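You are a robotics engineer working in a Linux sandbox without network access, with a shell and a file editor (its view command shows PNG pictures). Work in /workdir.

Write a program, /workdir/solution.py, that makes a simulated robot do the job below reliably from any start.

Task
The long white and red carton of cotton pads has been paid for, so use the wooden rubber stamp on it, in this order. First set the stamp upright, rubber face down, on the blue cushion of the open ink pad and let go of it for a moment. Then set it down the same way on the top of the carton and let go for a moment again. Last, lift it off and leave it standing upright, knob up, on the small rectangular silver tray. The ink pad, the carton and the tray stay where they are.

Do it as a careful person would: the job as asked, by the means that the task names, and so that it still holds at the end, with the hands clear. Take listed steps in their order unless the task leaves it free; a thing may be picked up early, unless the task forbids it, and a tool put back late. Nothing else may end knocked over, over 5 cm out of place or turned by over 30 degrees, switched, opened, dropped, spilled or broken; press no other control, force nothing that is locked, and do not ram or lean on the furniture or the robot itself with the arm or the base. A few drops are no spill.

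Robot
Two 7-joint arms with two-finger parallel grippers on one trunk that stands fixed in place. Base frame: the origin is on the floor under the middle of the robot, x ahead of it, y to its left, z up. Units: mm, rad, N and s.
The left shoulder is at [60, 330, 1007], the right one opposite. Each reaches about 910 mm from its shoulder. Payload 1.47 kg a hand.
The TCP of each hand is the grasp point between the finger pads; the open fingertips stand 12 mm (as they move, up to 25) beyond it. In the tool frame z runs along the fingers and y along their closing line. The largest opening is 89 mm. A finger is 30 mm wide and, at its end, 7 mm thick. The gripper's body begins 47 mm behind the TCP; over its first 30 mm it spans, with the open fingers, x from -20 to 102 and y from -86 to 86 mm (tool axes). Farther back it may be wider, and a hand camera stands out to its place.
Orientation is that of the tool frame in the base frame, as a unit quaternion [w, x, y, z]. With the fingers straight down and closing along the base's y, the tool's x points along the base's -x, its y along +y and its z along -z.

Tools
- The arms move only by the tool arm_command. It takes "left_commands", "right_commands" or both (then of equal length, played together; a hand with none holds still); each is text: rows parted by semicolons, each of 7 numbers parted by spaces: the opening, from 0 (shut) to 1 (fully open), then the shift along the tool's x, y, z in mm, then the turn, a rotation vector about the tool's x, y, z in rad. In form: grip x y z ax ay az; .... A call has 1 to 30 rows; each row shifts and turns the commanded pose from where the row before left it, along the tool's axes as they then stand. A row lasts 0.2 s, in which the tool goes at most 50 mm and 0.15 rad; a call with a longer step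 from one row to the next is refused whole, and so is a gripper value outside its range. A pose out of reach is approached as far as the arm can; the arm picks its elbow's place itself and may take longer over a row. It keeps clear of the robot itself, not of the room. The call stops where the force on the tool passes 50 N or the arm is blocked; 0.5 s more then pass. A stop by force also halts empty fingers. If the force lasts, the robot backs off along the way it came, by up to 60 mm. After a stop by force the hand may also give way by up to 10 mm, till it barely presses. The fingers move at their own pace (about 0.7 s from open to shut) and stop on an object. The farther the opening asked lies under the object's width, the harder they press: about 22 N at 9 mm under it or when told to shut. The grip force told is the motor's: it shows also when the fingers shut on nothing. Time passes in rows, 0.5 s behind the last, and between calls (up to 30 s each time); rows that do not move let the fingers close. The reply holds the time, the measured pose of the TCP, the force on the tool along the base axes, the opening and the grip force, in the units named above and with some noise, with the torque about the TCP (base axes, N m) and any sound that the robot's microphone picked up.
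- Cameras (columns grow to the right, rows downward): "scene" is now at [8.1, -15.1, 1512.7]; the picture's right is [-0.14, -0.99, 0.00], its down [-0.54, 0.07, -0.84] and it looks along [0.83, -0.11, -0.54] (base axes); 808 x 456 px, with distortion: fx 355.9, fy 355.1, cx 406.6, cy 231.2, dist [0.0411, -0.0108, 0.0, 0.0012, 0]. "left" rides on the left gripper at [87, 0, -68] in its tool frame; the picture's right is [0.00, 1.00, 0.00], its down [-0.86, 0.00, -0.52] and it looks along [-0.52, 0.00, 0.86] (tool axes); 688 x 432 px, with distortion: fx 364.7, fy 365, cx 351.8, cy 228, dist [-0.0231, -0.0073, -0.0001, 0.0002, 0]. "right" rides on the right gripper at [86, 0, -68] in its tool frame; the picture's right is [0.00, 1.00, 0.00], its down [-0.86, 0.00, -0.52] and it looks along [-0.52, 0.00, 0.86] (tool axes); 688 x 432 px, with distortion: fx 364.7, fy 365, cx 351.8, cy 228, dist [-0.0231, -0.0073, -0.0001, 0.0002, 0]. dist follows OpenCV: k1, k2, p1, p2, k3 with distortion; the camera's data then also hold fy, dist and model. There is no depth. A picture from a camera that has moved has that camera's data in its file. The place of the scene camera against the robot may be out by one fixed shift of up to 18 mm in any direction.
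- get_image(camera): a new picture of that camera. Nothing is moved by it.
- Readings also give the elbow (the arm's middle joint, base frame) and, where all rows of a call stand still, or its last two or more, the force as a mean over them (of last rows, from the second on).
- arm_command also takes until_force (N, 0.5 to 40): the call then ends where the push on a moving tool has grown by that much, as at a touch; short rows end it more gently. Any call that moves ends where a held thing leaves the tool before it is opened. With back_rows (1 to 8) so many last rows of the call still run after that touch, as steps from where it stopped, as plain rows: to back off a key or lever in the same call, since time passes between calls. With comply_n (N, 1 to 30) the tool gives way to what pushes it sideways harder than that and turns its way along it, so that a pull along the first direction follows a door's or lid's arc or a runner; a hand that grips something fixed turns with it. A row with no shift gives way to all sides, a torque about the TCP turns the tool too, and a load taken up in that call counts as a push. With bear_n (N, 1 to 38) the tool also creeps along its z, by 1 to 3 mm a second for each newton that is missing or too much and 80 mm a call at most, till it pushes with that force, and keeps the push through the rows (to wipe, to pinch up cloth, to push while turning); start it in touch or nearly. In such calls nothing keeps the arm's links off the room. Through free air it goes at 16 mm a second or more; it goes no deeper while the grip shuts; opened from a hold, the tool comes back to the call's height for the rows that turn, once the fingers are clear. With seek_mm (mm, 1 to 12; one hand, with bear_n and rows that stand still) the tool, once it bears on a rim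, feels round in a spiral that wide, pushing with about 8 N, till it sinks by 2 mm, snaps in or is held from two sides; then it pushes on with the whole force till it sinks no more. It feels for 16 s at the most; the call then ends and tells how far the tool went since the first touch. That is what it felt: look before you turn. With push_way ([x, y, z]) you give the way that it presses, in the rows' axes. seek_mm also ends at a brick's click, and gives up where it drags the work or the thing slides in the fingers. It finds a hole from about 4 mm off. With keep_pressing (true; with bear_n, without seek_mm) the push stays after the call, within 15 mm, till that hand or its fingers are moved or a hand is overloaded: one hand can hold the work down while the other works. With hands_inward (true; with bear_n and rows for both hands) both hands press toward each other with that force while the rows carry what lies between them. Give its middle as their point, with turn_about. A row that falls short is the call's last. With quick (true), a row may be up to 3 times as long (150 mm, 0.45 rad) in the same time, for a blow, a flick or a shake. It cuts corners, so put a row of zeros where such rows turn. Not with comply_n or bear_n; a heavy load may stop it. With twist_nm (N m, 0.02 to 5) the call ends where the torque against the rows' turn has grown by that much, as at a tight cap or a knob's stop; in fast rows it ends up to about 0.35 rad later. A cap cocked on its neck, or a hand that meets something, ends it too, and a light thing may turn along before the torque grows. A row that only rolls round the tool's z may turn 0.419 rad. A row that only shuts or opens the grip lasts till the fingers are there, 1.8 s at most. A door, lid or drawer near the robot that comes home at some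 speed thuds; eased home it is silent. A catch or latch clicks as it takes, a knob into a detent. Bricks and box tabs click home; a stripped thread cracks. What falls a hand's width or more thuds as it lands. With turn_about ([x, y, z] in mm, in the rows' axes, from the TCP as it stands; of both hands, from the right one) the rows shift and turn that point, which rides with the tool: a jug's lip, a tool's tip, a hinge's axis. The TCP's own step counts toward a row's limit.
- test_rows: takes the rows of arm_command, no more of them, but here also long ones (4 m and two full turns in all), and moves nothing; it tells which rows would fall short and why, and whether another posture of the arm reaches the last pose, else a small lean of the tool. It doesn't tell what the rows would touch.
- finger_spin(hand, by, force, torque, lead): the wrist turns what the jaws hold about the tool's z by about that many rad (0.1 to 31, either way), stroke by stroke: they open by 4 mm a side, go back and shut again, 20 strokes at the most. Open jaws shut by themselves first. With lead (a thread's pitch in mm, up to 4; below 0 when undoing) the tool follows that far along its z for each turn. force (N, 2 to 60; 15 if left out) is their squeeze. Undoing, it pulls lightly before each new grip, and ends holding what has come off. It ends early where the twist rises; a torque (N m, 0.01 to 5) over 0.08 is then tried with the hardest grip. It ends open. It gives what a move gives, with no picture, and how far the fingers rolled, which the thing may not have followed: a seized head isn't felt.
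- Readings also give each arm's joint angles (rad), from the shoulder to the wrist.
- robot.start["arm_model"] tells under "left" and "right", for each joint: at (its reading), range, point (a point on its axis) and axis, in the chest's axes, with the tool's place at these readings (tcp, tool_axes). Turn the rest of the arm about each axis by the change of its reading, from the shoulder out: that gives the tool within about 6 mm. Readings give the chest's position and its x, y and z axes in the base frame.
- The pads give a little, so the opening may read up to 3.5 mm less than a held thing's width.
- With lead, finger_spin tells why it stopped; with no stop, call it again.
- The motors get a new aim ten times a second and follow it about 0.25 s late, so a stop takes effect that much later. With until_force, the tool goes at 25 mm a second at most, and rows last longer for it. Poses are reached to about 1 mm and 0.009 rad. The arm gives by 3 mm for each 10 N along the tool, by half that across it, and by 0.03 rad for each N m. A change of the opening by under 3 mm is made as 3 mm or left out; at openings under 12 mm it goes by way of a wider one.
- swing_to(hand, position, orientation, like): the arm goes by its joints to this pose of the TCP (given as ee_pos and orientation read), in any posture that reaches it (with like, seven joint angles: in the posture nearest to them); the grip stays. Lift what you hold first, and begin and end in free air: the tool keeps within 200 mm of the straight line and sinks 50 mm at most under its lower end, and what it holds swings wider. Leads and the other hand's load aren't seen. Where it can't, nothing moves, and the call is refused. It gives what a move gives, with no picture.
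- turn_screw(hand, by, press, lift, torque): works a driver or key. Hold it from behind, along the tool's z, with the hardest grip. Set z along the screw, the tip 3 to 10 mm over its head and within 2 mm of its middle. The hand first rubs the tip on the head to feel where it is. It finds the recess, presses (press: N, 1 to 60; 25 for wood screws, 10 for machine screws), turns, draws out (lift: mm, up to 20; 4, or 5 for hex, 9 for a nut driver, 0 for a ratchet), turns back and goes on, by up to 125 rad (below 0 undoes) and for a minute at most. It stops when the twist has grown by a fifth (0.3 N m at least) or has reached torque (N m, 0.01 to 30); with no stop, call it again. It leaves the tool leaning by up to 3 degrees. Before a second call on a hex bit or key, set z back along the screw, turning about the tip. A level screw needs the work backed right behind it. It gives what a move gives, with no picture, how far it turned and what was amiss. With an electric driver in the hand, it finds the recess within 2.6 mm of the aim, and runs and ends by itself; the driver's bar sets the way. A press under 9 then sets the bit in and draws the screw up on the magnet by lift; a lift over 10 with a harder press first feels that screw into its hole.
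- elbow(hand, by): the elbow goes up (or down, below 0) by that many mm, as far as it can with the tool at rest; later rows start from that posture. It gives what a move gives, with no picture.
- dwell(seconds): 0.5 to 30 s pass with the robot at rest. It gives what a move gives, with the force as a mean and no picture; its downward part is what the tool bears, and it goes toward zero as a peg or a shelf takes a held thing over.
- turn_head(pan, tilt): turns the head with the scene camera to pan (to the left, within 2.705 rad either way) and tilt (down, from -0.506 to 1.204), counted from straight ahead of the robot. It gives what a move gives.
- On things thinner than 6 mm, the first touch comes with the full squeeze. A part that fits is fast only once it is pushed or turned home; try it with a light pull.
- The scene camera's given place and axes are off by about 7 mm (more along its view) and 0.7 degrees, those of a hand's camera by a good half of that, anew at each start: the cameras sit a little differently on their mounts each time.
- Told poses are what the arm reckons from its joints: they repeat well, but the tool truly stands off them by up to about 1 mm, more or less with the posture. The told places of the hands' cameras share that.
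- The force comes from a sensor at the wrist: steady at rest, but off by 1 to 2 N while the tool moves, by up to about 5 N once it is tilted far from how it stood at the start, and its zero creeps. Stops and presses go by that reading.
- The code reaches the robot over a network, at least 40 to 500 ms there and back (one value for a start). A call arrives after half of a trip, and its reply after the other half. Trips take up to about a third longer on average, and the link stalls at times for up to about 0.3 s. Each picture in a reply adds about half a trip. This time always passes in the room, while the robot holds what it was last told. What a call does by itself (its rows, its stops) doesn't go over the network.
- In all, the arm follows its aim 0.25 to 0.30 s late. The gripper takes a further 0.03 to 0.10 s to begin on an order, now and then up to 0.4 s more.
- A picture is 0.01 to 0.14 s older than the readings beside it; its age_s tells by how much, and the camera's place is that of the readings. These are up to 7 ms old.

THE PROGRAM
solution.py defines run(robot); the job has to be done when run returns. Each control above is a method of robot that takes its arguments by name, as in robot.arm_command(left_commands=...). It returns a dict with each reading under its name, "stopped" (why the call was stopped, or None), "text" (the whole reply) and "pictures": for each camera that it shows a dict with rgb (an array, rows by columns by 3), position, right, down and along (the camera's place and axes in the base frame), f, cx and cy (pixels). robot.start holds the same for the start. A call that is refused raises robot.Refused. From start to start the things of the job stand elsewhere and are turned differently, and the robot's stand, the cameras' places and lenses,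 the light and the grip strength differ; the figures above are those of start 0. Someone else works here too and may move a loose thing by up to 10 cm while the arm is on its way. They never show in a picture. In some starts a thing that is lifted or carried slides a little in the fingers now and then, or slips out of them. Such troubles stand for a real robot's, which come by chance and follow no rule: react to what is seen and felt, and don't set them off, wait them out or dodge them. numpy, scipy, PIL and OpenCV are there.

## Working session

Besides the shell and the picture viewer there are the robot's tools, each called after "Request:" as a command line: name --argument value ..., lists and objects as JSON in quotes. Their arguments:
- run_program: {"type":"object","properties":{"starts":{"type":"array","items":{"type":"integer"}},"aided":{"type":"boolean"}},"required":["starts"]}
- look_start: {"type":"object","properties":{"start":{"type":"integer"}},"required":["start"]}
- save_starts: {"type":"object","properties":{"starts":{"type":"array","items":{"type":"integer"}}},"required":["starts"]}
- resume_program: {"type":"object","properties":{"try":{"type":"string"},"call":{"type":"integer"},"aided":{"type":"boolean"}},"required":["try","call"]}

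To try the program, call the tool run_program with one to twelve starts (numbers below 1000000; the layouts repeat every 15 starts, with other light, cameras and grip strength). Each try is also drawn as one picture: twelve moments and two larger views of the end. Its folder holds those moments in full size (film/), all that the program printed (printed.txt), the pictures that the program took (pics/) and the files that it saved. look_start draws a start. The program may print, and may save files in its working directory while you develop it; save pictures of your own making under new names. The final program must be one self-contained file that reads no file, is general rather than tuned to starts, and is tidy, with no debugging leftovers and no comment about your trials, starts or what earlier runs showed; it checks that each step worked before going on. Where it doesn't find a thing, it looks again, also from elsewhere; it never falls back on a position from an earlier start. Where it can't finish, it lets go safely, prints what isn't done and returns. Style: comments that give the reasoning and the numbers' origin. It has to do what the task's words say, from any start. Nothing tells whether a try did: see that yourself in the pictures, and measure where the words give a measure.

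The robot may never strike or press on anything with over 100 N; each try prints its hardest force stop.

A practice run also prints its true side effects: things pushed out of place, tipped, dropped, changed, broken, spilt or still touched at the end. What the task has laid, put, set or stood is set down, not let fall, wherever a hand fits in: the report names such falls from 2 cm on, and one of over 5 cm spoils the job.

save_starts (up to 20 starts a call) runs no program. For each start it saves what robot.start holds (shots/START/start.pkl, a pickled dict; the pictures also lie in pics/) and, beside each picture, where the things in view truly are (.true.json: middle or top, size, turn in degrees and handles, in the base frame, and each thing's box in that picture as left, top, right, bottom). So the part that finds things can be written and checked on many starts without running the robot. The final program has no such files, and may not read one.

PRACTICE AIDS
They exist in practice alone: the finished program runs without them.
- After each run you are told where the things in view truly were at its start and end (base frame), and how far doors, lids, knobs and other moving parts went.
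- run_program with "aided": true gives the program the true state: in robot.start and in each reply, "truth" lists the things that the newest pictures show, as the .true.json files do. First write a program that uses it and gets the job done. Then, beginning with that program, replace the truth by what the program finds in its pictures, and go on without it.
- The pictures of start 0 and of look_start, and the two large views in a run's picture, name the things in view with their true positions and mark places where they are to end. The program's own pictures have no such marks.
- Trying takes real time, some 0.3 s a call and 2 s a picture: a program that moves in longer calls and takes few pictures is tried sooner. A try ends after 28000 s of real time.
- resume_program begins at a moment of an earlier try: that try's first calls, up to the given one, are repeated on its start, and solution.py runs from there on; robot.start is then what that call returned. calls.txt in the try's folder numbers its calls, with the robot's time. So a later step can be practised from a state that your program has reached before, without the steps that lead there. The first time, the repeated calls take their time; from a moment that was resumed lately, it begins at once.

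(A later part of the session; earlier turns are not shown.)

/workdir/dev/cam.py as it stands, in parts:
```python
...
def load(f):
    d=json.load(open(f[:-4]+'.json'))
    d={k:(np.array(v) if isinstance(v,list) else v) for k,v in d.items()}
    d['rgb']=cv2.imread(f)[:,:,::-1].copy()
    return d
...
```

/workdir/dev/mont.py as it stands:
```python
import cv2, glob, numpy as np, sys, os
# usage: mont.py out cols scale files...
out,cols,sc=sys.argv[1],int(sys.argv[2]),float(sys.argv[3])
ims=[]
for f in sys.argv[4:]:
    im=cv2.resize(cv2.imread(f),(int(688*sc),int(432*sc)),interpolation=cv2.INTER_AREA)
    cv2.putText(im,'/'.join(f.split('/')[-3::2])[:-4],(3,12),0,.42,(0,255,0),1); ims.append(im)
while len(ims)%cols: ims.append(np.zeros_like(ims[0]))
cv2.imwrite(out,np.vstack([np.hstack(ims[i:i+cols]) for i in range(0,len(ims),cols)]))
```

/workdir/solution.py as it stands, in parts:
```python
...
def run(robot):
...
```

Request:
run_program --starts '[0,1,2,3,4,5,7,8]' --aided true

```text
start 0: the program ran to its end; ended at 114 s after 81 calls; force stops 0; side effects: none; picture: runs/005_start0/film.png
truly, at the start (base frame, mm): rubber stamp middle [758.0, -297.0, 839.0], turned 78.0 degrees; ink pad top [694.0, -6.0, 814.0], turned -16.0 degrees; cotton pad carton middle [645.0, -417.0, 831.0], turned -68.0 degrees; silver tray top [772.0, 187.0, 804.0], turned 13.0 degrees; ink pad middle [704.0, 29.0, 808.0], turned -16.0 degrees
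truly, at the end (base frame, mm): rubber stamp middle [773.0, 188.0, 843.0], turned -167.0 degrees; ink pad top [694.0, -6.0, 814.0], turned -16.0 degrees; cotton pad carton middle [645.0, -417.0, 831.0], turned -68.0 degrees; silver tray top [772.0, 187.0, 804.0], turned 13.0 degrees
truly, parts that move: coil winder crank turns from 0 (shut) to 360 (open) degrees: 0 at the start, 0 to 0 on the way, 0 at the end; copper wire reel turns from 0 (shut) to 360 (open) degrees: 0 at the start, 0 to 0 on the way, 0 at the end; punch case lid turns from 0 (shut) to 105 (open) degrees: -0 at the start, -0 to -0 on the way, -0 at the end; ultrasonic cleaner start key slides from 0 (shut) to 2 (open) mm: -0 at the start, -0 to -0 on the way, -0 at the end
 13.0, None)]
  98.4 go left stop=None p=[692.3, 113.6, 965.7] F=[-0.5, -0.9, -0.5] w=31.2 g=21.8 q=[0.33, 0.36, -0.09, 1.81, 1.04, 0.57, -1.47] | [697.0, 109.0, 927.0] -167.0 1 
   pic left see tray [('rubber ', [697.0, 109.0, 927.0], -167.0, 1), ('ink pad', [694.0, -6.0, 814.0], -16.0, None), ('cotton ', [645.0, -417.0, 831.0], -68.0, 0), ('silver ', [772.0, 187.0, 804.0], 13.0, None)]
 100.3 go left stop=None p=[768.3, 190.5, 912.0] F=[-0.3, -1.2, -0.7] w=31.2 g=22.2 q=[0.16, 0.64, -0.1, 1.52, 1.08, 0.71, -1.59] | [772.0, 186.0, 873.0] -167.0 1 
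   pic left over tray [('rubber ', [772.0, 186.0, 873.0], -167.0, 1), ('ink pad', [694.0, -6.0, 814.0], -16.0, None), ('cotton ', [645.0, -417.0, 831.0], -68.0, 0), ('silver ', [772.0, 187.0, 804.0], 13.0, None)]
 102.2 go left stop=None p=[767.9, 192.9, 889.5] F=[-0.1, -0.6, -0.3] w=31.2 g=22.5 q=[0.16, 0.67, -0.1, 1.52, 1.14, 0.69, -1.66] | [772.0, 188.0, 851.0] -167.0 0 
 105.5 go left stop=stopped in row 13 (left hand): the force on the tool changed by as much as was asked; the commanded pose now lies on the row's line, as far along as the tool got p=[768.3, 192.2, 881.6] F=[0.4, -0.9, -0.2] w=31.2 g=21.5 q=[0.16, 0.69, -0.1, 1.52, 1.14, 0.68, -1.66] | [773.0, 187.0, 843.0] -167.0 0 ["stopped in row 13 (left hand): the force on the tool changed by as much as was asked; the commanded pose now lies on the row's line, as far along as the tool got"]
 106.8 jaw 0.70 left stop=None p=[768.3, 192.1, 881.5] F=[0.0, -0.9, -0.7] w=61.6 g=0.1 q=[0.16, 0.69, -0.1, 1.52, 1.14, 0.68, -1.66] | [773.0, 188.0, 843.0] -167.0 0 
 108.5 dwell left stop=None p=[768.3, 192.1, 881.6] F=[0.0, -0.9, -0.6] w=61.6 g=0.0 q=[0.16, 0.69, -0.1, 1.52, 1.14, 0.68, -1.66] | [773.0, 188.0, 843.0] -167.0 0 
 110.1 go left stop=None p=[738.9, 231.9, 941.6] F=[-0.1, -0.9, -0.5] w=61.6 g=0.0 q=[0.12, 0.5, -0.14, 1.65, 1.08, 0.77, -1.64] | [773.0, 188.0, 843.0] -167.0 0 
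   pic left set tray [('rubber ', [773.0, 188.0, 843.0], -167.0, 0), ('ink pad', [694.0, -6.0, 814.0], -16.0, None), ('cotton ', [645.0, -417.0, 831.0], -68.0, 0), ('silver ', [772.0, 187.0, 804.0], 13.0, None)]
 111.8 go left stop=None p=[708.8, 231.7, 1060.5] F=[-0.1, -0.8, -0.3] w=61.6 g=0.1 q=[0.14, 0.28, -0.18, 1.66, 0.9, 0.9, -1.41] | [773.0, 188.0, 843.0] -167.0 0 
 114.1 swing [-0.09 -0.45 -0.13  2.02 -0.    1.31 -0.21] left stop=None p=[449.5, 420.0, 1150.1] F=[0.1, -0.2, -0.2] w=61.6 g=0.0 q=[-0.09, -0.45, -0.13, 2.02, 0.0, 1.31, -0.21] | [773.0, 188.0, 843.0] -167.0 0

start 1: the program ran to its end; ended at 99 s after 69 calls; force stops 0; side effects: none; picture: runs/005_start1/film.png
truly, at the start (base frame, mm): rubber stamp middle [663.0, -254.0, 839.0], turned 21.0 degrees; ink pad top [628.0, -23.0, 814.0], turned -166.0 degrees; cotton pad carton middle [773.0, -473.0, 831.0], turned -85.0 degrees; silver tray top [719.0, 146.0, 804.0], turned -90.0 degrees; ink pad middle [637.0, -58.0, 808.0], turned -166.0 degrees
truly, at the end (base frame, mm): rubber stamp middle [718.0, 147.0, 843.0], turned -90.0 degrees; ink pad top [628.0, -23.0, 814.0], turned -165.0 degrees; cotton pad carton middle [773.0, -473.0, 831.0], turned -85.0 degrees; silver tray top [719.0, 146.0, 804.0], turned -90.0 degrees
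truly, parts that move: coil winder crank turns from 0 (shut) to 360 (open) degrees: 0 at the start, 0 to 0 on the way, 0 at the end; copper wire reel turns from 0 (shut) to 360 (open) degrees: 0 at the start, 0 to 0 on the way, 0 at the end; punch case lid turns from 0 (shut) to 105 (open) degrees: -0 at the start, -0 to -0 on the way, -0 at the end
, None)]
  81.8 go right stop=None p=[731.7, 35.8, 952.9] F=[0.3, -0.1, -0.5] w=30.8 g=27.9 q=[0.92, 0.7, -0.48, 1.54, 0.58, 0.22, -0.27] | [731.0, 36.0, 930.0] -90.0 0 
   pic right see tray [('rubber ', [731.0, 35.0, 930.0], -90.0, 0), ('ink pad', [628.0, -23.0, 814.0], -165.0, None), ('cotton ', [773.0, -473.0, 831.0], -85.0, 0), ('silver ', [719.0, 146.0, 804.0], -90.0, None)]
  83.9 go right stop=None p=[718.0, 146.2, 895.7] F=[-0.1, 0.3, -1.1] w=30.8 g=27.9 q=[1.04, 1.0, -0.57, 1.25, 0.57, 0.27, -0.02] | [717.0, 146.0, 873.0] -90.0 1 
   pic right over tray [('rubber ', [717.0, 146.0, 873.0], -90.0, 1), ('ink pad', [628.0, -23.0, 814.0], -165.0, None), ('cotton ', [773.0, -473.0, 831.0], -85.0, 0), ('silver ', [719.0, 146.0, 804.0], -90.0, None)]
  86.8 go right stop=None p=[719.3, 147.6, 874.4] F=[0.4, -0.1, -0.6] w=30.8 g=27.8 q=[1.02, 1.03, -0.55, 1.24, 0.58, 0.22, -0.03] | [719.0, 148.0, 851.0] -90.0 1 
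  90.1 go right stop=stopped in row 13 (right hand): the force on the tool changed by as much as was asked; the commanded pose now lies on the row's line, as far along as the tool got p=[718.9, 146.6, 866.4] F=[0.0, 0.0, 0.5] w=30.8 g=27.7 q=[1.02, 1.04, -0.54, 1.24, 0.58, 0.22, -0.03] | [718.0, 147.0, 843.0] -90.0 0 ["stopped in row 13 (right hand): the force on the tool changed by as much as was asked; the commanded pose now lies on the row's line, as far along as the tool got"]
  91.5 jaw 0.70 right stop=None p=[718.9, 146.6, 866.3] F=[-0.1, -0.3, -0.1] w=62.4 g=0.0 q=[1.02, 1.04, -0.54, 1.24, 0.58, 0.22, -0.03] | [718.0, 147.0, 843.0] -90.0 0 
  93.2 dwell right stop=None p=[718.9, 146.6, 866.3] F=[-0.1, -0.4, -0.1] w=62.4 g=0.0 q=[1.02, 1.04, -0.54, 1.24, 0.58, 0.22, -0.03] | [718.0, 147.0, 843.0] -90.0 0 
  94.8 go right stop=None p=[673.1, 126.2, 926.0] F=[0.4, 0.2, -0.5] w=62.4 g=0.1 q=[1.17, 0.79, -0.61, 1.54, 0.55, 0.2, -0.04] | [718.0, 147.0, 843.0] -90.0 0 
   pic right set tray [('rubber ', [718.0, 147.0, 843.0], -90.0, 0), ('ink pad', [628.0, -23.0, 814.0], -165.0, None), ('cotton ', [773.0, -473.0, 831.0], -85.0, 0), ('silver ', [719.0, 146.0, 804.0], -90.0, None)]
  96.8 go right stop=None p=[643.6, 126.7, 1060.5] F=[0.2, 0.1, -0.5] w=62.4 g=0.0 q=[1.36, 0.6, -0.85, 1.52, 0.41, 0.45, 0.07] | [718.0, 147.0, 843.0] -90.0 0 
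  99.3 swing [-0.09 -0.45 -0.13  2.02 -0.    1.31 -0.21] right stop=None p=[449.5, -420.0, 1150.3] F=[0.2, 0.0, -0.5] w=62.4 g=0.0 q=[-0.09, -0.45, -0.13, 2.02, -0.0, 1.31, -0.21] | [718.0, 147.0, 843.0] -90.0 0

start 2: the program ran to its end; ended at 106 s after 71 calls; force stops 0; side effects: none; picture: runs/005_start2/film.png
truly, at the start (base frame, mm): rubber stamp middle [541.0, 25.0, 839.0], turned 146.0 degrees; ink pad top [554.0, 209.0, 814.0], turned -103.0 degrees; cotton pad carton middle [717.0, -112.0, 831.0], turned -90.0 degrees; ink pad middle [589.0, 201.0, 808.0], turned -103.0 degrees
truly, at the end (base frame, mm): rubber stamp middle [680.0, 521.0, 843.0], turned 98.0 degrees; ink pad top [554.0, 209.0, 814.0], turned -103.0 degrees; cotton pad carton middle [717.0, -112.0, 831.0], turned -90.0 degrees; silver tray top [682.0, 524.0, 804.0], turned -82.0 degrees; ink pad middle [589.0, 201.0, 808.0], turned -103.0 degrees; silver display tray middle [682.0, 524.0, 804.0], turned -82.0 degrees
truly, parts that move: coil winder crank turns from 0 (shut) to 360 (open) degrees: 0 at the start, 0 to 0 on the way, 0 at the end; punch case lid turns from 0 (shut) to 105 (open) degrees: -0 at the start, -0 to -0 on the way, -0 at the end; ultrasonic cleaner lid turns from 0 (shut) to 98 (open) degrees: -0 at the start, -0 to -0 on the way, -0 at the end
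er ', [718.0, -112.0, 932.0], 89.0, 0), ('ink pad', [554.0, 209.0, 814.0], -103.0, None), ('cotton ', [717.0, -112.0, 831.0], -90.0, 0)]
  88.0 go left stop=None p=[688.1, 412.2, 954.6] F=[1.0, 0.4, 0.1] w=30.4 g=28.0 q=[-1.04, 0.39, 0.93, 2.04, 0.04, 0.26, -0.56] | [687.0, 412.0, 932.0] 97.0 1 
   pic left see tray [('rubber ', [687.0, 413.0, 932.0], 97.0, 1), ('ink pad', [554.0, 209.0, 814.0], -103.0, None), ('cotton ', [717.0, -112.0, 831.0], -90.0, 0), ('silver ', [682.0, 524.0, 804.0], -82.0, None)]
  91.0 go left stop=None p=[681.2, 525.7, 896.7] F=[0.8, 0.3, 0.2] w=30.4 g=27.9 q=[-1.16, 0.61, 0.87, 1.95, -0.02, 0.27, -0.77] | [679.0, 525.0, 875.0] 98.0 2 
   pic left over tray [('rubber ', [680.0, 525.0, 875.0], 98.0, 2), ('ink pad', [554.0, 209.0, 814.0], -103.0, None), ('cotton ', [717.0, -112.0, 831.0], -90.0, 0)]
  93.2 go left stop=None p=[681.9, 524.0, 873.7] F=[0.9, 0.5, 0.2] w=30.4 g=27.2 q=[-1.13, 0.65, 0.84, 1.95, -0.03, 0.22, -0.78] | [680.0, 523.0, 852.0] 98.0 3 
  96.1 go left stop=stopped in row 11 (left hand): the force on the tool changed by as much as was asked; the commanded pose now lies on the row's line, as far along as the tool got p=[682.0, 523.9, 866.2] F=[1.0, 0.3, 1.4] w=30.4 g=27.9 q=[-1.12, 0.66, 0.83, 1.95, -0.03, 0.21, -0.78] | [680.0, 523.0, 844.0] 98.0 3 ["stopped in row 11 (left hand): the force on the tool changed by as much as was asked; the commanded pose now lies on the row's line, as far along as the tool got"]
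  97.5 jaw 0.70 left stop=None p=[682.1, 523.9, 866.3] F=[0.7, 0.4, 0.8] w=61.9 g=0.0 q=[-1.12, 0.66, 0.83, 1.95, -0.03, 0.21, -0.78] | [680.0, 521.0, 843.0] 98.0 0 
  99.1 dwell left stop=None p=[682.1, 523.9, 866.2] F=[0.7, 0.4, 0.7] w=61.9 g=0.2 q=[-1.12, 0.66, 0.83, 1.95, -0.03, 0.21, -0.78] | [680.0, 521.0, 843.0] 98.0 0 
 100.8 go left stop=None p=[640.4, 535.4, 931.5] F=[0.9, 0.5, 0.5] w=61.9 g=0.1 q=[-1.41, 0.49, 1.07, 2.05, 0.07, 0.34, -0.85] | [680.0, 521.0, 843.0] 98.0 0 
   pic left set tray [('rubber ', [680.0, 521.0, 843.0], 98.0, 0), ('ink pad', [554.0, 209.0, 814.0], -103.0, None), ('cotton ', [717.0, -112.0, 831.0], -90.0, 0)]
 102.5 go left stop=None p=[611.4, 535.6, 1059.6] F=[0.7, 0.8, 0.4] w=61.9 g=0.1 q=[-1.87, 0.23, 1.48, 1.96, 0.3, 0.67, -0.92] | [680.0, 521.0, 843.0] 98.0 0 
 105.4 swing [-0.09 -0.45 -0.13  2.02 -0.    1.31 -0.21] left stop=None p=[450.1, 419.3, 1149.8] F=[0.4, 0.3, 0.1] w=61.9 g=0.0 q=[-0.09, -0.45, -0.13, 2.02, -0.0, 1.31, -0.21] | [680.0, 521.0, 843.0] 98.0 0

start 3: the program ran to its end; ended at 123 s after 95 calls; force stops 0; side effects: none; picture: runs/005_start3/film.png
truly, at the start (base frame, mm): rubber stamp middle [556.0, -438.0, 839.0], turned 171.0 degrees; ink pad top [557.0, -204.0, 814.0], turned -105.0 degrees; cotton pad carton middle [647.0, -456.0, 831.0], turned -80.0 degrees; silver tray top [679.0, 232.0, 804.0], turned 87.0 degrees; ink pad middle [592.0, -213.0, 808.0], turned -105.0 degrees; silver display tray middle [679.0, 232.0, 804.0], turned 87.0 degrees
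truly, at the end (base frame, mm): rubber stamp middle [679.0, 234.0, 843.0], turned 87.0 degrees; ink pad top [557.0, -204.0, 814.0], turned -105.0 degrees; cotton pad carton middle [647.0, -456.0, 831.0], turned -80.0 degrees; silver tray top [679.0, 232.0, 804.0], turned 87.0 degrees; ink pad middle [592.0, -213.0, 808.0], turned -105.0 degrees; spray bottle trigger middle [815.0, 612.0, 1025.0], turned to -0.0 degrees (shut 0.0, open 20.0)
truly, parts that move: coil winder crank turns from 0 (shut) to 360 (open) degrees: 0 at the start, 0 to 0 on the way, 0 at the end; copper wire reel turns from 0 (shut) to 360 (open) degrees: 0 at the start, 0 to 0 on the way, 0 at the end; spray bottle trigger turns from 0 (shut) to 20 (open) degrees: -0 at the start, -0 to -0 on the way, -0 at the end; ultrasonic cleaner start key slides from 0 (shut) to 2 (open) mm: -0 at the start, -0 to -0 on the way, -0 at the end
er ', [679.0, 232.0, 804.0], 87.0, None)]
 108.0 go left stop=None p=[656.4, 119.4, 966.7] F=[0.7, -0.6, -0.2] w=30.4 g=27.8 q=[1.62, 0.99, -1.41, 1.88, 0.52, 0.59, 0.72] | [662.0, 124.0, 928.0] 87.0 1 
   pic left see tray [('rubber ', [662.0, 123.0, 928.0], 87.0, 1), ('ink pad', [557.0, -204.0, 814.0], -105.0, None), ('cotton ', [647.0, -456.0, 831.0], -80.0, 0), ('silver ', [679.0, 232.0, 804.0], 87.0, None)]
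 109.8 go left stop=None p=[673.7, 228.5, 911.8] F=[0.4, -0.2, 0.0] w=30.4 g=27.3 q=[1.42, 0.88, -1.25, 2.05, 0.59, 0.28, 0.53] | [679.0, 232.0, 873.0] 87.0 1 
   pic left over tray [('rubber ', [679.0, 232.0, 873.0], 87.0, 1), ('ink pad', [557.0, -204.0, 814.0], -105.0, None), ('cotton ', [647.0, -456.0, 831.0], -80.0, 0), ('silver ', [679.0, 232.0, 804.0], 87.0, None)]
 111.5 go left stop=None p=[672.8, 229.5, 890.0] F=[0.4, -0.6, 0.5] w=30.4 g=28.1 q=[1.39, 0.9, -1.2, 2.06, 0.61, 0.24, 0.54] | [678.0, 234.0, 851.0] 87.0 1 
 114.4 go left stop=stopped in row 12 (left hand): the force on the tool changed by as much as was asked; the commanded pose now lies on the row's line, as far along as the tool got p=[673.9, 228.9, 882.6] F=[1.1, -0.3, 0.6] w=30.4 g=27.6 q=[1.38, 0.92, -1.18, 2.05, 0.61, 0.22, 0.55] | [679.0, 233.0, 844.0] 87.0 1 ["stopped in row 12 (left hand): the force on the tool changed by as much as was asked; the commanded pose now lies on the row's line, as far along as the tool got"]
 115.4 jaw 0.70 left stop=None p=[673.9, 229.0, 882.5] F=[0.5, -0.1, 0.2] w=61.9 g=0.1 q=[1.38, 0.92, -1.18, 2.05, 0.61, 0.22, 0.55] | [679.0, 234.0, 843.0] 87.0 0 
 117.0 dwell left stop=None p=[673.9, 228.9, 882.6] F=[0.6, -0.5, -0.1] w=61.9 g=0.0 q=[1.38, 0.92, -1.18, 2.05, 0.61, 0.22, 0.55] | [679.0, 234.0, 843.0] 87.0 0 
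 118.4 go left stop=None p=[631.1, 204.0, 942.1] F=[1.0, -1.0, 0.7] w=61.9 g=0.0 q=[1.66, 0.87, -1.42, 2.15, 0.55, 0.36, 0.59] | [679.0, 234.0, 843.0] 87.0 0 
   pic left set tray [('rubber ', [679.0, 234.0, 843.0], 87.0, 0), ('ink pad', [557.0, -204.0, 814.0], -105.0, None), ('cotton ', [647.0, -456.0, 831.0], -80.0, 0), ('silver ', [679.0, 232.0, 804.0], 87.0, None)]
 119.9 go left stop=None p=[600.8, 204.6, 1060.6] F=[0.4, -0.1, -0.6] w=61.9 g=0.0 q=[1.91, 0.83, -1.78, 2.11, 0.44, 0.63, 0.56] | [679.0, 234.0, 843.0] 87.0 0 
 123.2 swing [-0.09 -0.45 -0.13  2.02 -0.    1.31 -0.21] left stop=None p=[449.6, 420.3, 1150.4] F=[0.5, 0.0, 0.1] w=61.9 g=0.1 q=[-0.08, -0.45, -0.14, 2.02, -0.0, 1.31, -0.21] | [679.0, 234.0, 843.0] 87.0 0

start 4: the program ran to its end; ended at 61 s after 50 calls; force stops 0; side effects: ink pad was pushed out of place; silver tray was pushed out of place; picture: runs/005_start4/film.png
truly, at the start (base frame, mm): rubber stamp middle [662.0, -235.0, 839.0], turned -167.0 degrees; ink pad top [702.0, 91.0, 814.0], turned 79.0 degrees; cotton pad carton middle [674.0, -477.0, 831.0], turned -113.0 degrees; silver tray top [714.0, 245.0, 804.0], turned 19.0 degrees
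truly, at the end (base frame, mm): rubber stamp middle [681.0, 249.0, 844.0], turned -73.0 degrees; ink pad top [652.0, 336.0, 814.0], turned 107.0 degrees; cotton pad carton middle [674.0, -477.0, 831.0], turned -113.0 degrees; silver tray top [696.0, 434.0, 804.0], turned -27.0 degrees; ink pad middle [617.0, 326.0, 808.0], turned 107.0 degrees; silver display tray middle [696.0, 434.0, 804.0], turned -27.0 degrees
', [674.0, -477.0, 831.0], -113.0, 0), ('silver ', [699.0, 362.0, 804.0], -5.0, None)]
  51.1 go left stop=None p=[679.3, 255.1, 906.9] F=[1.2, -1.9, 5.1] w=26.5 g=25.6 q=[-0.06, 0.35, 0.19, 1.92, -0.1, 0.5, 0.04] | [681.0, 254.0, 852.0] -74.0 1 
   pic left over pad [('rubber ', [681.0, 254.0, 852.0], -74.0, 1), ('ink pad', [654.0, 333.0, 814.0], 106.0, None), ('cotton ', [674.0, -477.0, 831.0], -113.0, 0), ('silver ', [696.0, 432.0, 804.0], -27.0, None)]
  52.4 go left stop=stopped in row 3 (left hand): the force on the tool changed by as much as was asked; the commanded pose now lies on the row's line, as far along as the tool got p=[678.6, 256.5, 906.6] F=[0.2, 0.6, 1.3] w=26.5 g=25.1 q=[-0.06, 0.35, 0.18, 1.92, -0.1, 0.51, 0.04] | [680.0, 256.0, 852.0] -73.0 0 ["stopped in row 3 (left hand): the force on the tool changed by as much as was asked; the commanded pose now lies on the row's line, as far along as the tool got"]
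  54.1 go left stop=stopped in row 5 (left hand): the force on the tool changed by as much as was asked; the commanded pose now lies on the row's line, as far along as the tool got p=[678.9, 254.8, 906.4] F=[0.3, 0.0, 0.7] w=26.5 g=25.0 q=[-0.05, 0.35, 0.18, 1.92, -0.1, 0.5, 0.05] | [680.0, 255.0, 851.0] -74.0 1 ["stopped in row 5 (left hand): the force on the tool changed by as much as was asked; the commanded pose now lies on the row's line, as far along as the tool got"]
  55.2 jaw 0.70 left stop=None p=[678.8, 255.9, 906.2] F=[0.2, 0.2, 0.1] w=62.0 g=0.1 q=[-0.06, 0.35, 0.18, 1.92, -0.1, 0.5, 0.04] | [681.0, 249.0, 844.0] -73.0 13 
  56.8 dwell left stop=None p=[678.8, 255.9, 906.2] F=[0.2, 0.2, 0.0] w=62.0 g=0.0 q=[-0.06, 0.35, 0.18, 1.92, -0.1, 0.5, 0.04] | [681.0, 249.0, 844.0] -73.0 13 
  58.3 go left stop=None p=[652.0, 259.2, 980.6] F=[0.2, 0.2, 0.0] w=62.0 g=0.2 q=[-0.08, 0.17, 0.21, 1.94, -0.04, 0.66, 0.0] | [681.0, 249.0, 844.0] -73.0 13 
   pic left set pad [('rubber ', [681.0, 249.0, 844.0], -73.0, 13), ('ink pad', [652.0, 336.0, 814.0], 107.0, None), ('cotton ', [674.0, -477.0, 831.0], -113.0, 0), ('silver ', [696.0, 434.0, 804.0], -27.0, None)]
FALLEN
  59.7 go left stop=None p=[622.5, 259.2, 1060.7] F=[0.6, 0.1, 0.6] w=62.0 g=0.1 q=[-0.08, 0.01, 0.21, 1.89, 0.0, 0.86, -0.02] | [681.0, 249.0, 844.0] -73.0 13 
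  61.1 swing [-0.09 -0.45 -0.13  2.02 -0.    1.31 -0.21] left stop=None p=[449.9, 420.3, 1149.9] F=[0.5, 0.5, 0.2] w=62.0 g=0.1 q=[-0.09, -0.45, -0.13, 2.02, -0.0, 1.31, -0.21] | [681.0, 249.0, 844.0] -73.0 13

start 5: the program ran to its end; ended at 38 s after 25 calls; force stops 0; side effects: stamp tipped; picture: runs/005_start5/film.png
truly, at the start (base frame, mm): rubber stamp middle [659.0, -349.0, 839.0], turned -100.0 degrees; ink pad top [632.0, -47.0, 814.0], turned -165.0 degrees; cotton pad carton middle [665.0, -606.0, 831.0], turned 53.0 degrees; silver tray top [655.0, 117.0, 804.0], turned -86.0 degrees
truly, at the end (base frame, mm): rubber stamp middle [617.0, -278.0, 816.0], turned -38.0 degrees; ink pad top [632.0, -47.0, 814.0], turned -165.0 degrees; cotton pad carton middle [665.0, -606.0, 831.0], turned 53.0 degrees; silver tray top [655.0, 117.0, 804.0], turned -86.0 degrees
truly, parts that move: coil winder crank turns from 0 (shut) to 360 (open) degrees: 0 at the start, 0 to 0 on the way, 0 at the end; copper wire reel turns from 0 (shut) to 360 (open) degrees: 0 at the start, 0 to 0 on the way, 0 at the end
 [665.0, -606.0, 831.0], 53.0, 0), ('silver ', [655.0, 117.0, 804.0], -86.0, None)]
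  22.8 go right stop=None p=[659.7, -349.9, 863.2] F=[-0.1, -0.2, -0.2] w=62.0 g=0.1 q=[-0.01, 0.42, 0.03, 1.86, -0.3, 0.69, 0.95] | [659.0, -349.0, 839.0] -100.0 0 
  24.2 jaw 0.20 right stop=None p=[659.4, -349.2, 862.8] F=[-0.2, -0.2, 0.0] w=30.8 g=23.0 q=[-0.0, 0.42, 0.02, 1.86, -0.3, 0.69, 0.96] | [659.0, -349.0, 839.0] -100.0 0 
  25.6 go right stop=None p=[658.6, -349.5, 891.6] F=[-0.2, -0.3, -0.6] w=30.8 g=22.8 q=[-0.01, 0.38, 0.03, 1.83, -0.27, 0.75, 0.93] | [658.0, -349.0, 868.0] -100.0 1 
   pic right held [('rubber ', [658.0, -349.0, 868.0], -100.0, 1), ('ink pad', [632.0, -47.0, 814.0], -165.0, None), ('cotton ', [665.0, -606.0, 831.0], 53.0, 0), ('silver ', [655.0, 117.0, 804.0], -86.0, None)]
  27.1 go right stop=None p=[658.8, -349.8, 905.2] F=[0.1, -0.3, -0.6] w=30.8 g=22.4 q=[-0.02, 0.36, 0.04, 1.82, -0.26, 0.79, 0.92] | [658.0, -350.0, 882.0] -100.0 1 
  30.2 go right stop=stopped in row 12 (right hand): the held thing left the tool; the commanded pose is now the measured one p=[644.9, -197.5, 907.3] F=[0.0, -0.3, -0.4] w=18.0 g=0.0 q=[-0.24, 0.38, 0.47, 1.84, -0.01, 0.74, -0.66] | [617.0, -278.0, 816.0] -38.0 89 ['stopped in row 12 (right hand): the held thing left the tool; the commanded pose is now the measured one']
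   pic right see pad [('rubber ', [617.0, -278.0, 816.0], -38.0, 89), ('ink pad', [632.0, -47.0, 814.0], -165.0, None), ('cotton ', [665.0, -606.0, 831.0], 53.0, 0), ('silver ', [655.0, 117.0, 804.0], -86.0, None)]
  32.0 jaw 0.70 right stop=None p=[644.9, -197.5, 907.2] F=[0.0, -0.3, -0.1] w=62.0 g=0.1 q=[-0.24, 0.38, 0.47, 1.84, -0.01, 0.74, -0.66] | [617.0, -278.0, 816.0] -38.0 89 
  33.5 go right stop=None p=[644.6, -198.3, 1026.6] F=[0.3, -0.2, -0.6] w=62.0 g=0.1 q=[-0.25, 0.27, 0.48, 1.63, 0.03, 1.05, -0.66] | [617.0, -278.0, 816.0] -38.0 89 
   pic right lost [('rubber ', [617.0, -278.0, 816.0], -38.0, 89), ('ink pad', [632.0, -47.0, 814.0], -165.0, None), ('cotton ', [665.0, -606.0, 831.0], 53.0, 0), ('silver ', [655.0, 117.0, 804.0], -86.0, None)]
FALLEN
  35.0 go right stop=None p=[614.3, -197.0, 1060.9] F=[-0.2, 0.1, -0.2] w=62.0 g=0.0 q=[-0.28, 0.15, 0.49, 1.68, 0.09, 1.11, -0.68] | [617.0, -278.0, 816.0] -38.0 89 
  37.6 swing [-0.09 -0.45 -0.13  2.02 -0.    1.31 -0.21] right stop=None p=[450.9, -419.2, 1149.4] F=[0.4, -0.2, -0.3] w=62.0 g=0.0 q=[-0.09, -0.45, -0.13, 2.02, -0.0, 1.31, -0.21] | [617.0, -278.0, 816.0] -38.0 89

start 7: the program ran to its end; ended at 38 s after 25 calls; force stops 0; side effects: stamp tipped; picture: runs/005_start7/film.png
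truly, at the start (base frame, mm): rubber stamp middle [596.0, 13.0, 839.0], turned -38.0 degrees; ink pad top [664.0, 284.0, 814.0], turned -72.0 degrees; cotton pad carton middle [626.0, -149.0, 831.0], turned -39.0 degrees; silver tray top [669.0, 450.0, 804.0], turned 171.0 degrees; ink pad middle [698.0, 296.0, 808.0], turned -72.0 degrees
truly, at the end (base frame, mm): rubber stamp middle [685.0, 170.0, 816.0], turned -70.0 degrees; ink pad top [664.0, 284.0, 814.0], turned -72.0 degrees; cotton pad carton middle [626.0, -149.0, 831.0], turned -39.0 degrees; silver tray top [669.0, 450.0, 804.0], turned 171.0 degrees; silver display tray middle [669.0, 450.0, 804.0], turned 171.0 degrees; ink pad middle [698.0, 296.0, 808.0], turned -72.0 degrees
 -38.0, 0), ('ink pad', [664.0, 284.0, 814.0], -72.0, None), ('cotton ', [626.0, -149.0, 831.0], -39.0, 0), ('silver ', [669.0, 450.0, 804.0], 171.0, None)]
  22.8 go left stop=None p=[595.9, 12.2, 861.9] F=[-0.1, 0.2, 0.5] w=62.1 g=0.1 q=[0.29, 0.5, 0.31, 1.77, -0.44, 0.71, 0.86] | [596.0, 13.0, 839.0] -38.0 0 
  24.3 jaw 0.20 left stop=None p=[596.3, 12.9, 861.8] F=[0.0, 0.2, 0.4] w=31.2 g=26.1 q=[0.29, 0.5, 0.31, 1.77, -0.44, 0.71, 0.86] | [595.0, 13.0, 839.0] -38.0 0 
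  25.9 go left stop=None p=[596.1, 12.7, 892.1] F=[-0.3, 0.5, 0.0] w=31.2 g=26.0 q=[0.28, 0.46, 0.33, 1.74, -0.41, 0.78, 0.82] | [595.0, 13.0, 869.0] -38.0 0 
   pic left held [('rubber ', [595.0, 13.0, 869.0], -38.0, 0), ('ink pad', [664.0, 284.0, 814.0], -72.0, None), ('cotton ', [626.0, -149.0, 831.0], -39.0, 0), ('silver ', [669.0, 450.0, 804.0], 171.0, None)]
  27.4 go left stop=None p=[596.4, 13.1, 905.3] F=[-0.1, 0.8, -0.7] w=31.2 g=25.3 q=[0.28, 0.44, 0.34, 1.72, -0.39, 0.82, 0.8] | [596.0, 13.0, 883.0] -38.0 0 
  29.7 go left stop=stopped in row 6 (left hand): the held thing left the tool; the commanded pose is now the measured one p=[637.4, 176.8, 907.0] F=[0.0, 0.4, 0.0] w=17.6 g=0.2 q=[-0.21, 0.36, 0.49, 1.89, -0.11, 0.68, -0.3] | [684.0, 170.0, 816.0] -70.0 88 ['stopped in row 6 (left hand): the held thing left the tool; the commanded pose is now the measured one']
   pic left see pad [('rubber ', [685.0, 170.0, 816.0], -70.0, 89), ('ink pad', [664.0, 284.0, 814.0], -72.0, None), ('cotton ', [626.0, -149.0, 831.0], -39.0, 0), ('silver ', [669.0, 450.0, 804.0], 171.0, None)]
  31.6 jaw 0.70 left stop=None p=[637.3, 176.6, 907.0] F=[0.1, 0.2, 0.1] w=62.1 g=0.1 q=[-0.21, 0.36, 0.49, 1.89, -0.11, 0.68, -0.3] | [685.0, 170.0, 816.0] -70.0 89 
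  33.0 go left stop=None p=[637.4, 177.1, 1026.2] F=[0.0, 0.3, 0.0] w=62.1 g=0.0 q=[-0.23, 0.24, 0.51, 1.68, -0.04, 1.0, -0.33] | [685.0, 170.0, 816.0] -70.0 89 
   pic left lost [('rubber ', [685.0, 170.0, 816.0], -70.0, 89), ('ink pad', [664.0, 284.0, 814.0], -72.0, None), ('cotton ', [626.0, -149.0, 831.0], -39.0, 0), ('silver ', [669.0, 450.0, 804.0], 171.0, None)]
FALLEN
  34.9 go left stop=None p=[607.1, 177.0, 1061.7] F=[0.1, 0.1, 0.3] w=62.1 g=0.0 q=[-0.25, 0.12, 0.52, 1.73, 0.03, 1.06, -0.36] | [685.0, 170.0, 816.0] -70.0 89 
  37.5 swing [-0.09 -0.45 -0.13  2.02 -0.    1.31 -0.21] left stop=None p=[451.0, 419.2, 1149.9] F=[-0.2, 0.4, 0.7] w=62.1 g=0.0 q=[-0.09, -0.45, -0.13, 2.02, 0.0, 1.31, -0.21] | [685.0, 170.0, 816.0] -70.0 89

start 8: the program ran to its end; ended at 84 s after 63 calls; force stops 0; side effects: stamp tipped; picture: runs/005_start8/film.png
truly, at the start (base frame, mm): rubber stamp middle [601.0, -294.0, 839.0], turned -169.0 degrees; ink pad top [630.0, -79.0, 814.0], turned 156.0 degrees; cotton pad carton middle [645.0, -587.0, 831.0], turned -87.0 degrees; silver tray top [667.0, 152.0, 804.0], turned -90.0 degrees; ink pad middle [615.0, -112.0, 808.0], turned 156.0 degrees
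truly, at the end (base frame, mm): rubber stamp middle [567.0, 131.0, 816.0], turned -4.0 degrees; ink pad top [630.0, -79.0, 814.0], turned 156.0 degrees; cotton pad carton middle [645.0, -588.0, 831.0], turned -87.0 degrees; silver tray top [667.0, 152.0, 804.0], turned -90.0 degrees
truly, parts that move: coil winder crank turns from 0 (shut) to 360 (open) degrees: 0 at the start, 0 to 0 on the way, 0 at the end; copper wire reel turns from 0 (shut) to 360 (open) degrees: 0 at the start, 0 to 0 on the way, 0 at the end; punch guide turns from 0 (shut) to 100 (open) degrees: -0 at the start, -0 to -0 on the way, -0 at the end
, -587.0, 831.0], -87.0, 0), ('silver ', [667.0, 152.0, 804.0], -90.0, None)]
  67.8 go right stop=None p=[603.1, -599.6, 979.0] F=[-0.3, 0.7, -0.7] w=62.3 g=0.1 q=[-0.2, 0.22, -0.42, 1.92, 0.9, 0.77, -1.47] | [645.0, -588.0, 901.0] 92.0 0 
   pic right look [('rubber ', [645.0, -588.0, 901.0], 92.0, 0), ('ink pad', [630.0, -79.0, 814.0], 156.0, None), ('cotton ', [645.0, -587.0, 831.0], -87.0, 0), ('silver ', [667.0, 152.0, 804.0], -90.0, None)]
  69.7 go right stop=None p=[645.7, -588.2, 924.6] F=[0.2, 0.6, -0.3] w=62.3 g=0.1 q=[-0.21, 0.39, -0.35, 1.85, 1.04, 0.69, -1.54] | [645.0, -588.0, 901.0] 92.0 0 
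  71.0 jaw 0.20 right stop=None p=[645.5, -588.0, 924.5] F=[0.1, 0.8, -0.1] w=30.4 g=27.6 q=[-0.21, 0.39, -0.35, 1.85, 1.04, 0.69, -1.54] | [645.0, -589.0, 901.0] 92.0 0 
  72.5 go right stop=None p=[645.0, -587.8, 953.2] F=[0.0, 0.6, -1.4] w=30.4 g=27.6 q=[-0.19, 0.34, -0.37, 1.83, 0.96, 0.72, -1.46] | [644.0, -589.0, 930.0] 92.0 0 
   pic right held [('rubber ', [644.0, -589.0, 930.0], 92.0, 0), ('ink pad', [630.0, -79.0, 814.0], 156.0, None), ('cotton ', [645.0, -588.0, 831.0], -87.0, 0), ('silver ', [667.0, 152.0, 804.0], -90.0, None)]
  78.3 go right stop=stopped in row 22 (right hand): the held thing left the tool; the commanded pose is now the measured one p=[662.5, 41.8, 954.7] F=[0.2, 0.5, -0.5] w=17.8 g=0.2 q=[1.06, 0.53, -0.55, 1.73, 0.06, 0.32, 0.35] | [574.0, 136.0, 818.0] -5.0 91 ['stopped in row 22 (right hand): the held thing left the tool; the commanded pose is now the measured one']
   pic right see tray [('rubber ', [567.0, 132.0, 816.0], -5.0, 90), ('ink pad', [630.0, -79.0, 814.0], 156.0, None), ('cotton ', [645.0, -588.0, 831.0], -87.0, 0), ('silver ', [667.0, 152.0, 804.0], -90.0, None)]
  79.8 jaw 0.70 right stop=None p=[662.6, 41.7, 954.6] F=[0.1, 0.6, -0.6] w=61.9 g=0.0 q=[1.06, 0.53, -0.55, 1.73, 0.06, 0.32, 0.35] | [567.0, 131.0, 816.0] -4.0 89 
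  81.1 go right stop=None p=[661.9, 41.1, 1074.6] F=[-0.4, 0.4, -0.6] w=61.9 g=0.0 q=[1.07, 0.41, -0.58, 1.54, 0.01, 0.62, 0.34] | [567.0, 131.0, 816.0] -4.0 89 
   pic right lost [('rubber ', [567.0, 131.0, 816.0], -4.0, 89), ('ink pad', [630.0, -79.0, 814.0], 156.0, None), ('cotton ', [645.0, -588.0, 831.0], -87.0, 0), ('silver ', [667.0, 152.0, 804.0], -90.0, None)]
FALLEN
  83.6 swing [-0.09 -0.45 -0.13  2.02 -0.    1.31 -0.21] right stop=None p=[449.6, -420.5, 1149.9] F=[0.0, 0.2, -0.2] w=61.9 g=0.1 q=[-0.08, -0.45, -0.14, 2.03, -0.0, 1.3, -0.21] | [567.0, 131.0, 816.0] -4.0 89
```

```bash
cd /workdir; grep -n "MOVED\|LOST\|EMPTY" runs/005_*/printed.txt; sed -e 's/q=\[[^]]*\]//' -e "s/, ('cotton.*//" -e 's/stopped in row.*got"\]//' runs/005_start4/printed.txt | cut -c1-170 | sed -n 9,46p; python3 dev/mont.py pics/m.png 4 0.55 $(ls runs/005_start4/pics/*.png | tail -n +10) $(ls runs/005_start[578]/pics/*.png | awk -F/ '{a[$2]=$0} END{for(k in a)print a[k]}')
```

```text
plan pad (np.float64(1.3631403816700038), 'right', np.float64(0.5235987755982988), np.float64(-0.3670822010130739), np.float64(0.7848351053031835), 0, np.float64(61.78666
  15.3 swing [-0.09 -0.45 -0.13  2.02 -0.    1.31 -0.21] left stop=None p=[450.5, 419.1, 1149.5] F=[0.1, 0.2, 0.4] w=88.8 g=0.0  | [662.0, -235.0, 839.0] -167.0 0 
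  17.3 swing [ 0.03  0.07  0.24  1.99 -0.5   0.71  0.96] right stop=None p=[628.7, -222.4, 1012.6] F=[0.0, 0.1, 0.3] w=88.8 g=0.1  | [662.0, -235.0, 839.0] -167.0 0 
   pic right high [('rubber ', [662.0, -235.0, 839.0], -167.0, 0), ('ink pad', [702.0, 91.0, 814.0], 79.0, None)
  19.5 go right stop=None p=[629.9, -223.2, 922.7] F=[-0.1, 0.0, 0.3] w=62.0 g=0.0  | [662.0, -235.0, 839.0] -167.0 0 
   pic right look [('rubber ', [662.0, -235.0, 839.0], -167.0, 0), ('ink pad', [702.0, 91.0, 814.0], 79.0, None)
  21.3 go right stop=None p=[661.5, -234.4, 862.2] F=[-0.1, 0.0, 0.5] w=62.0 g=0.0  | [662.0, -235.0, 839.0] -167.0 0 
  22.6 jaw 0.20 right stop=None p=[661.3, -234.8, 862.5] F=[-0.3, -0.5, 0.8] w=30.5 g=26.0  | [662.0, -235.0, 839.0] -167.0 0 
  23.9 go right stop=None p=[662.7, -235.3, 892.1] F=[-0.2, -0.2, -0.3] w=30.5 g=26.5  | [663.0, -235.0, 869.0] -167.0 0 
   pic right held [('rubber ', [663.0, -235.0, 869.0], -167.0, 1), ('ink pad', [702.0, 91.0, 814.0], 79.0, None)
  25.1 go right stop=None p=[662.7, -235.2, 906.0] F=[-0.3, 0.0, -0.2] w=30.5 g=25.8  | [663.0, -235.0, 883.0] -167.0 0 
  27.7 go right stop=stopped in row 9 (right hand): the held thing left the tool; the commanded pose is now the measured one p=[688.7, -20.3, 906.8] F=[-0.2, -0.4, 0.0] w
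   pic right see pad [('rubber ', [680.0, -78.0, 839.0], -104.0, 0), ('ink pad', [702.0, 91.0, 814.0], 79.0, None)
  29.1 jaw 0.70 right stop=None p=[688.7, -20.2, 906.8] F=[-0.2, 0.0, 0.1] w=62.5 g=0.0  | [680.0, -78.0, 839.0] -104.0 0 
  30.4 go right stop=None p=[688.6, -20.1, 1026.4] F=[-0.4, 0.0, 0.0] w=62.5 g=0.0  | [680.0, -78.0, 839.0] -104.0 0 
   pic right lost [('rubber ', [680.0, -78.0, 839.0], -104.0, 0), ('ink pad', [702.0, 91.0, 814.0], 79.0, None)
plan pad (np.float64(0.7979725568758831), 'left', np.float64(0.3839724354387525), np.float64(-0.5820236015516533), np.float64(-0.5296637239918232), 0, np.float64(61.96422
  31.7 go right stop=None p=[658.1, -20.5, 1059.5] F=[-0.3, -0.5, -0.3] w=62.5 g=0.0  | [680.0, -78.0, 839.0] -104.0 0 
  33.8 swing [-0.09 -0.45 -0.13  2.02 -0.    1.31 -0.21] right stop=None p=[450.1, -420.3, 1150.6] F=[-0.2, 0.0, 0.1] w=62.5 g=0.1  | [680.0, -78.0, 839.0] -104.0 0 
  36.6 swing [ 0.36  0.59  0.33  1.24 -0.23  0.95  0.12] left stop=None p=[658.3, -62.9, 1016.6] F=[0.4, 0.3, 0.2] w=88.8 g=0.1  | [680.0, -78.0, 839.0] -104.0 0 
   pic left high [('rubber ', [680.0, -78.0, 839.0], -104.0, 0), ('ink pad', [702.0, 91.0, 814.0], 79.0, None)
  38.0 go left stop=None p=[658.6, -63.4, 926.7] F=[0.3, 0.2, -0.1] w=62.0 g=0.1  | [680.0, -78.0, 839.0] -104.0 0 
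   pic left look [('rubber ', [680.0, -78.0, 839.0], -104.0, 0), ('ink pad', [702.0, 91.0, 814.0], 79.0, None)
  39.9 go left stop=None p=[680.0, -78.5, 862.6] F=[0.2, 0.2, 0.1] w=62.0 g=0.1  | [680.0, -78.0, 839.0] -104.0 0 
  42.0 jaw 0.20 left stop=None p=[679.8, -78.6, 862.5] F=[0.4, 0.8, 0.3] w=31.2 g=26.7  | [680.0, -79.0, 839.0] -104.0 0 
  43.4 go left stop=None p=[679.9, -77.9, 893.7] F=[0.7, 0.6, 1.7] w=26.8 g=21.4  | [681.0, -78.0, 839.0] -99.0 1 
   pic left held [('rubber ', [681.0, -78.0, 839.0], -99.0, 1), ('ink pad', [702.0, 91.0, 814.0], 79.0, None)
  44.5 go left stop=None p=[679.8, -78.5, 903.5] F=[0.5, 0.2, -0.9] w=26.8 g=20.4  | [681.0, -79.0, 849.0] -99.0 1 
  45.9 go left stop=None p=[687.9, -17.6, 906.8] F=[0.4, 0.4, -0.4] w=26.8 g=20.6  | [689.0, -18.0, 853.0] -96.0 1 
   pic left see pad [('rubber ', [689.0, -18.0, 853.0], -96.0, 1), ('ink pad', [702.0, 91.0, 814.0], 79.0, None)
  47.8 go left stop=None p=[702.1, 90.8, 907.1] F=[0.8, -0.6, 1.8] w=26.5 g=25.3  | [704.0, 90.0, 853.0] -96.0 1 
   pic left over pad [('rubber ', [704.0, 90.0, 853.0], -96.0, 1), ('ink pad', [697.0, 175.0, 814.0], 96.0, None)
  49.4 go left stop=None p=[696.9, 175.3, 906.9] F=[1.1, -1.4, 3.1] w=26.5 g=25.2  | [698.0, 175.0, 852.0] -79.0 0 
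   pic left over pad [('rubber ', [698.0, 175.0, 852.0], -79.0, 0), ('ink pad', [679.0, 256.0, 814.0], 101.0, None)
  51.1 go left stop=None p=[679.3, 255.1, 906.9] F=[1.2, -1.9, 5.1] w=26.5 g=25.6  | [681.0, 254.0, 852.0] -74.0 1 
   pic left over pad [('rubber ', [681.0, 254.0, 852.0], -74.0, 1), ('ink pad', [654.0, 333.0, 814.0], 106.0, None)
  52.4 go left stop=
  54.1 go left stop=
```

View /workdir/pics/m.png

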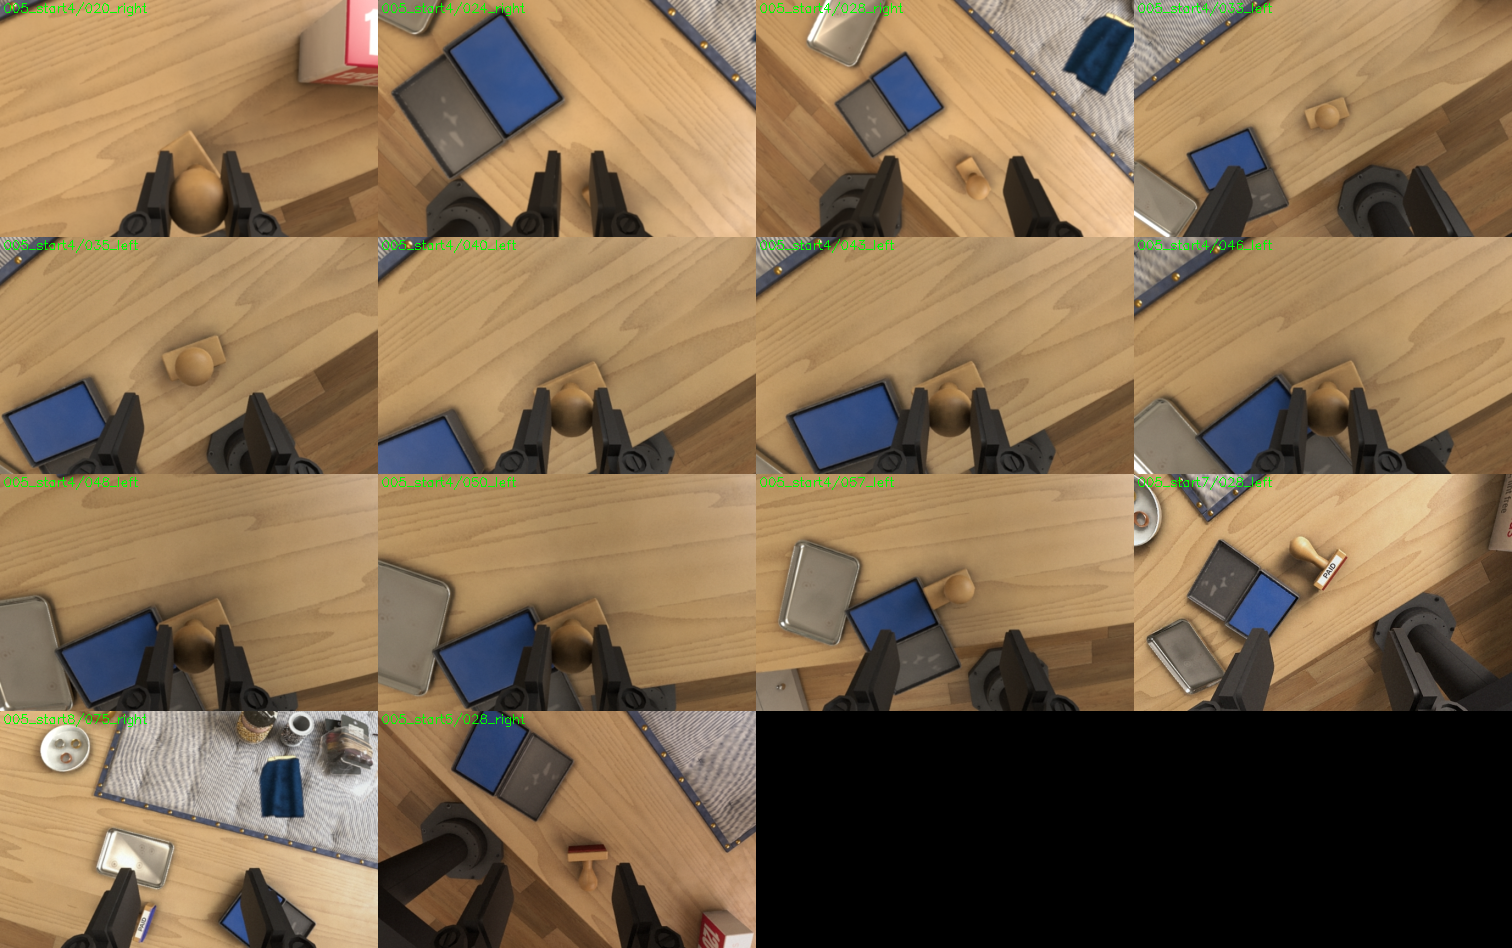

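```bash
cd /workdir; python3 - <<'E'
import json,glob,subprocess
fs=[]
for r,tags in (('005_start1',('held',)),('005_start2',('held',)),('005_start0',('given',)),('005_start3',('given','offered'))):
    m=json.load(open(f'runs/{r}/meta.json')); p=sorted(glob.glob(f'runs/{r}/pics/*.png'))[3:]
    assert len(m)==len(p)
    sel=[f for f,x in zip(p,m) if x['tag'] in tags]
    fs+=sel[-2:]
fs+=sorted(glob.glob('runs/005_start1/film/*.png'))[-1:]+sorted(glob.glob('runs/005_start3/film/*.png'))[-1:]
subprocess.run(['python3','dev/mont.py','pics/m.png','3','0.75']+fs)
E
```

```text
(no output)
```

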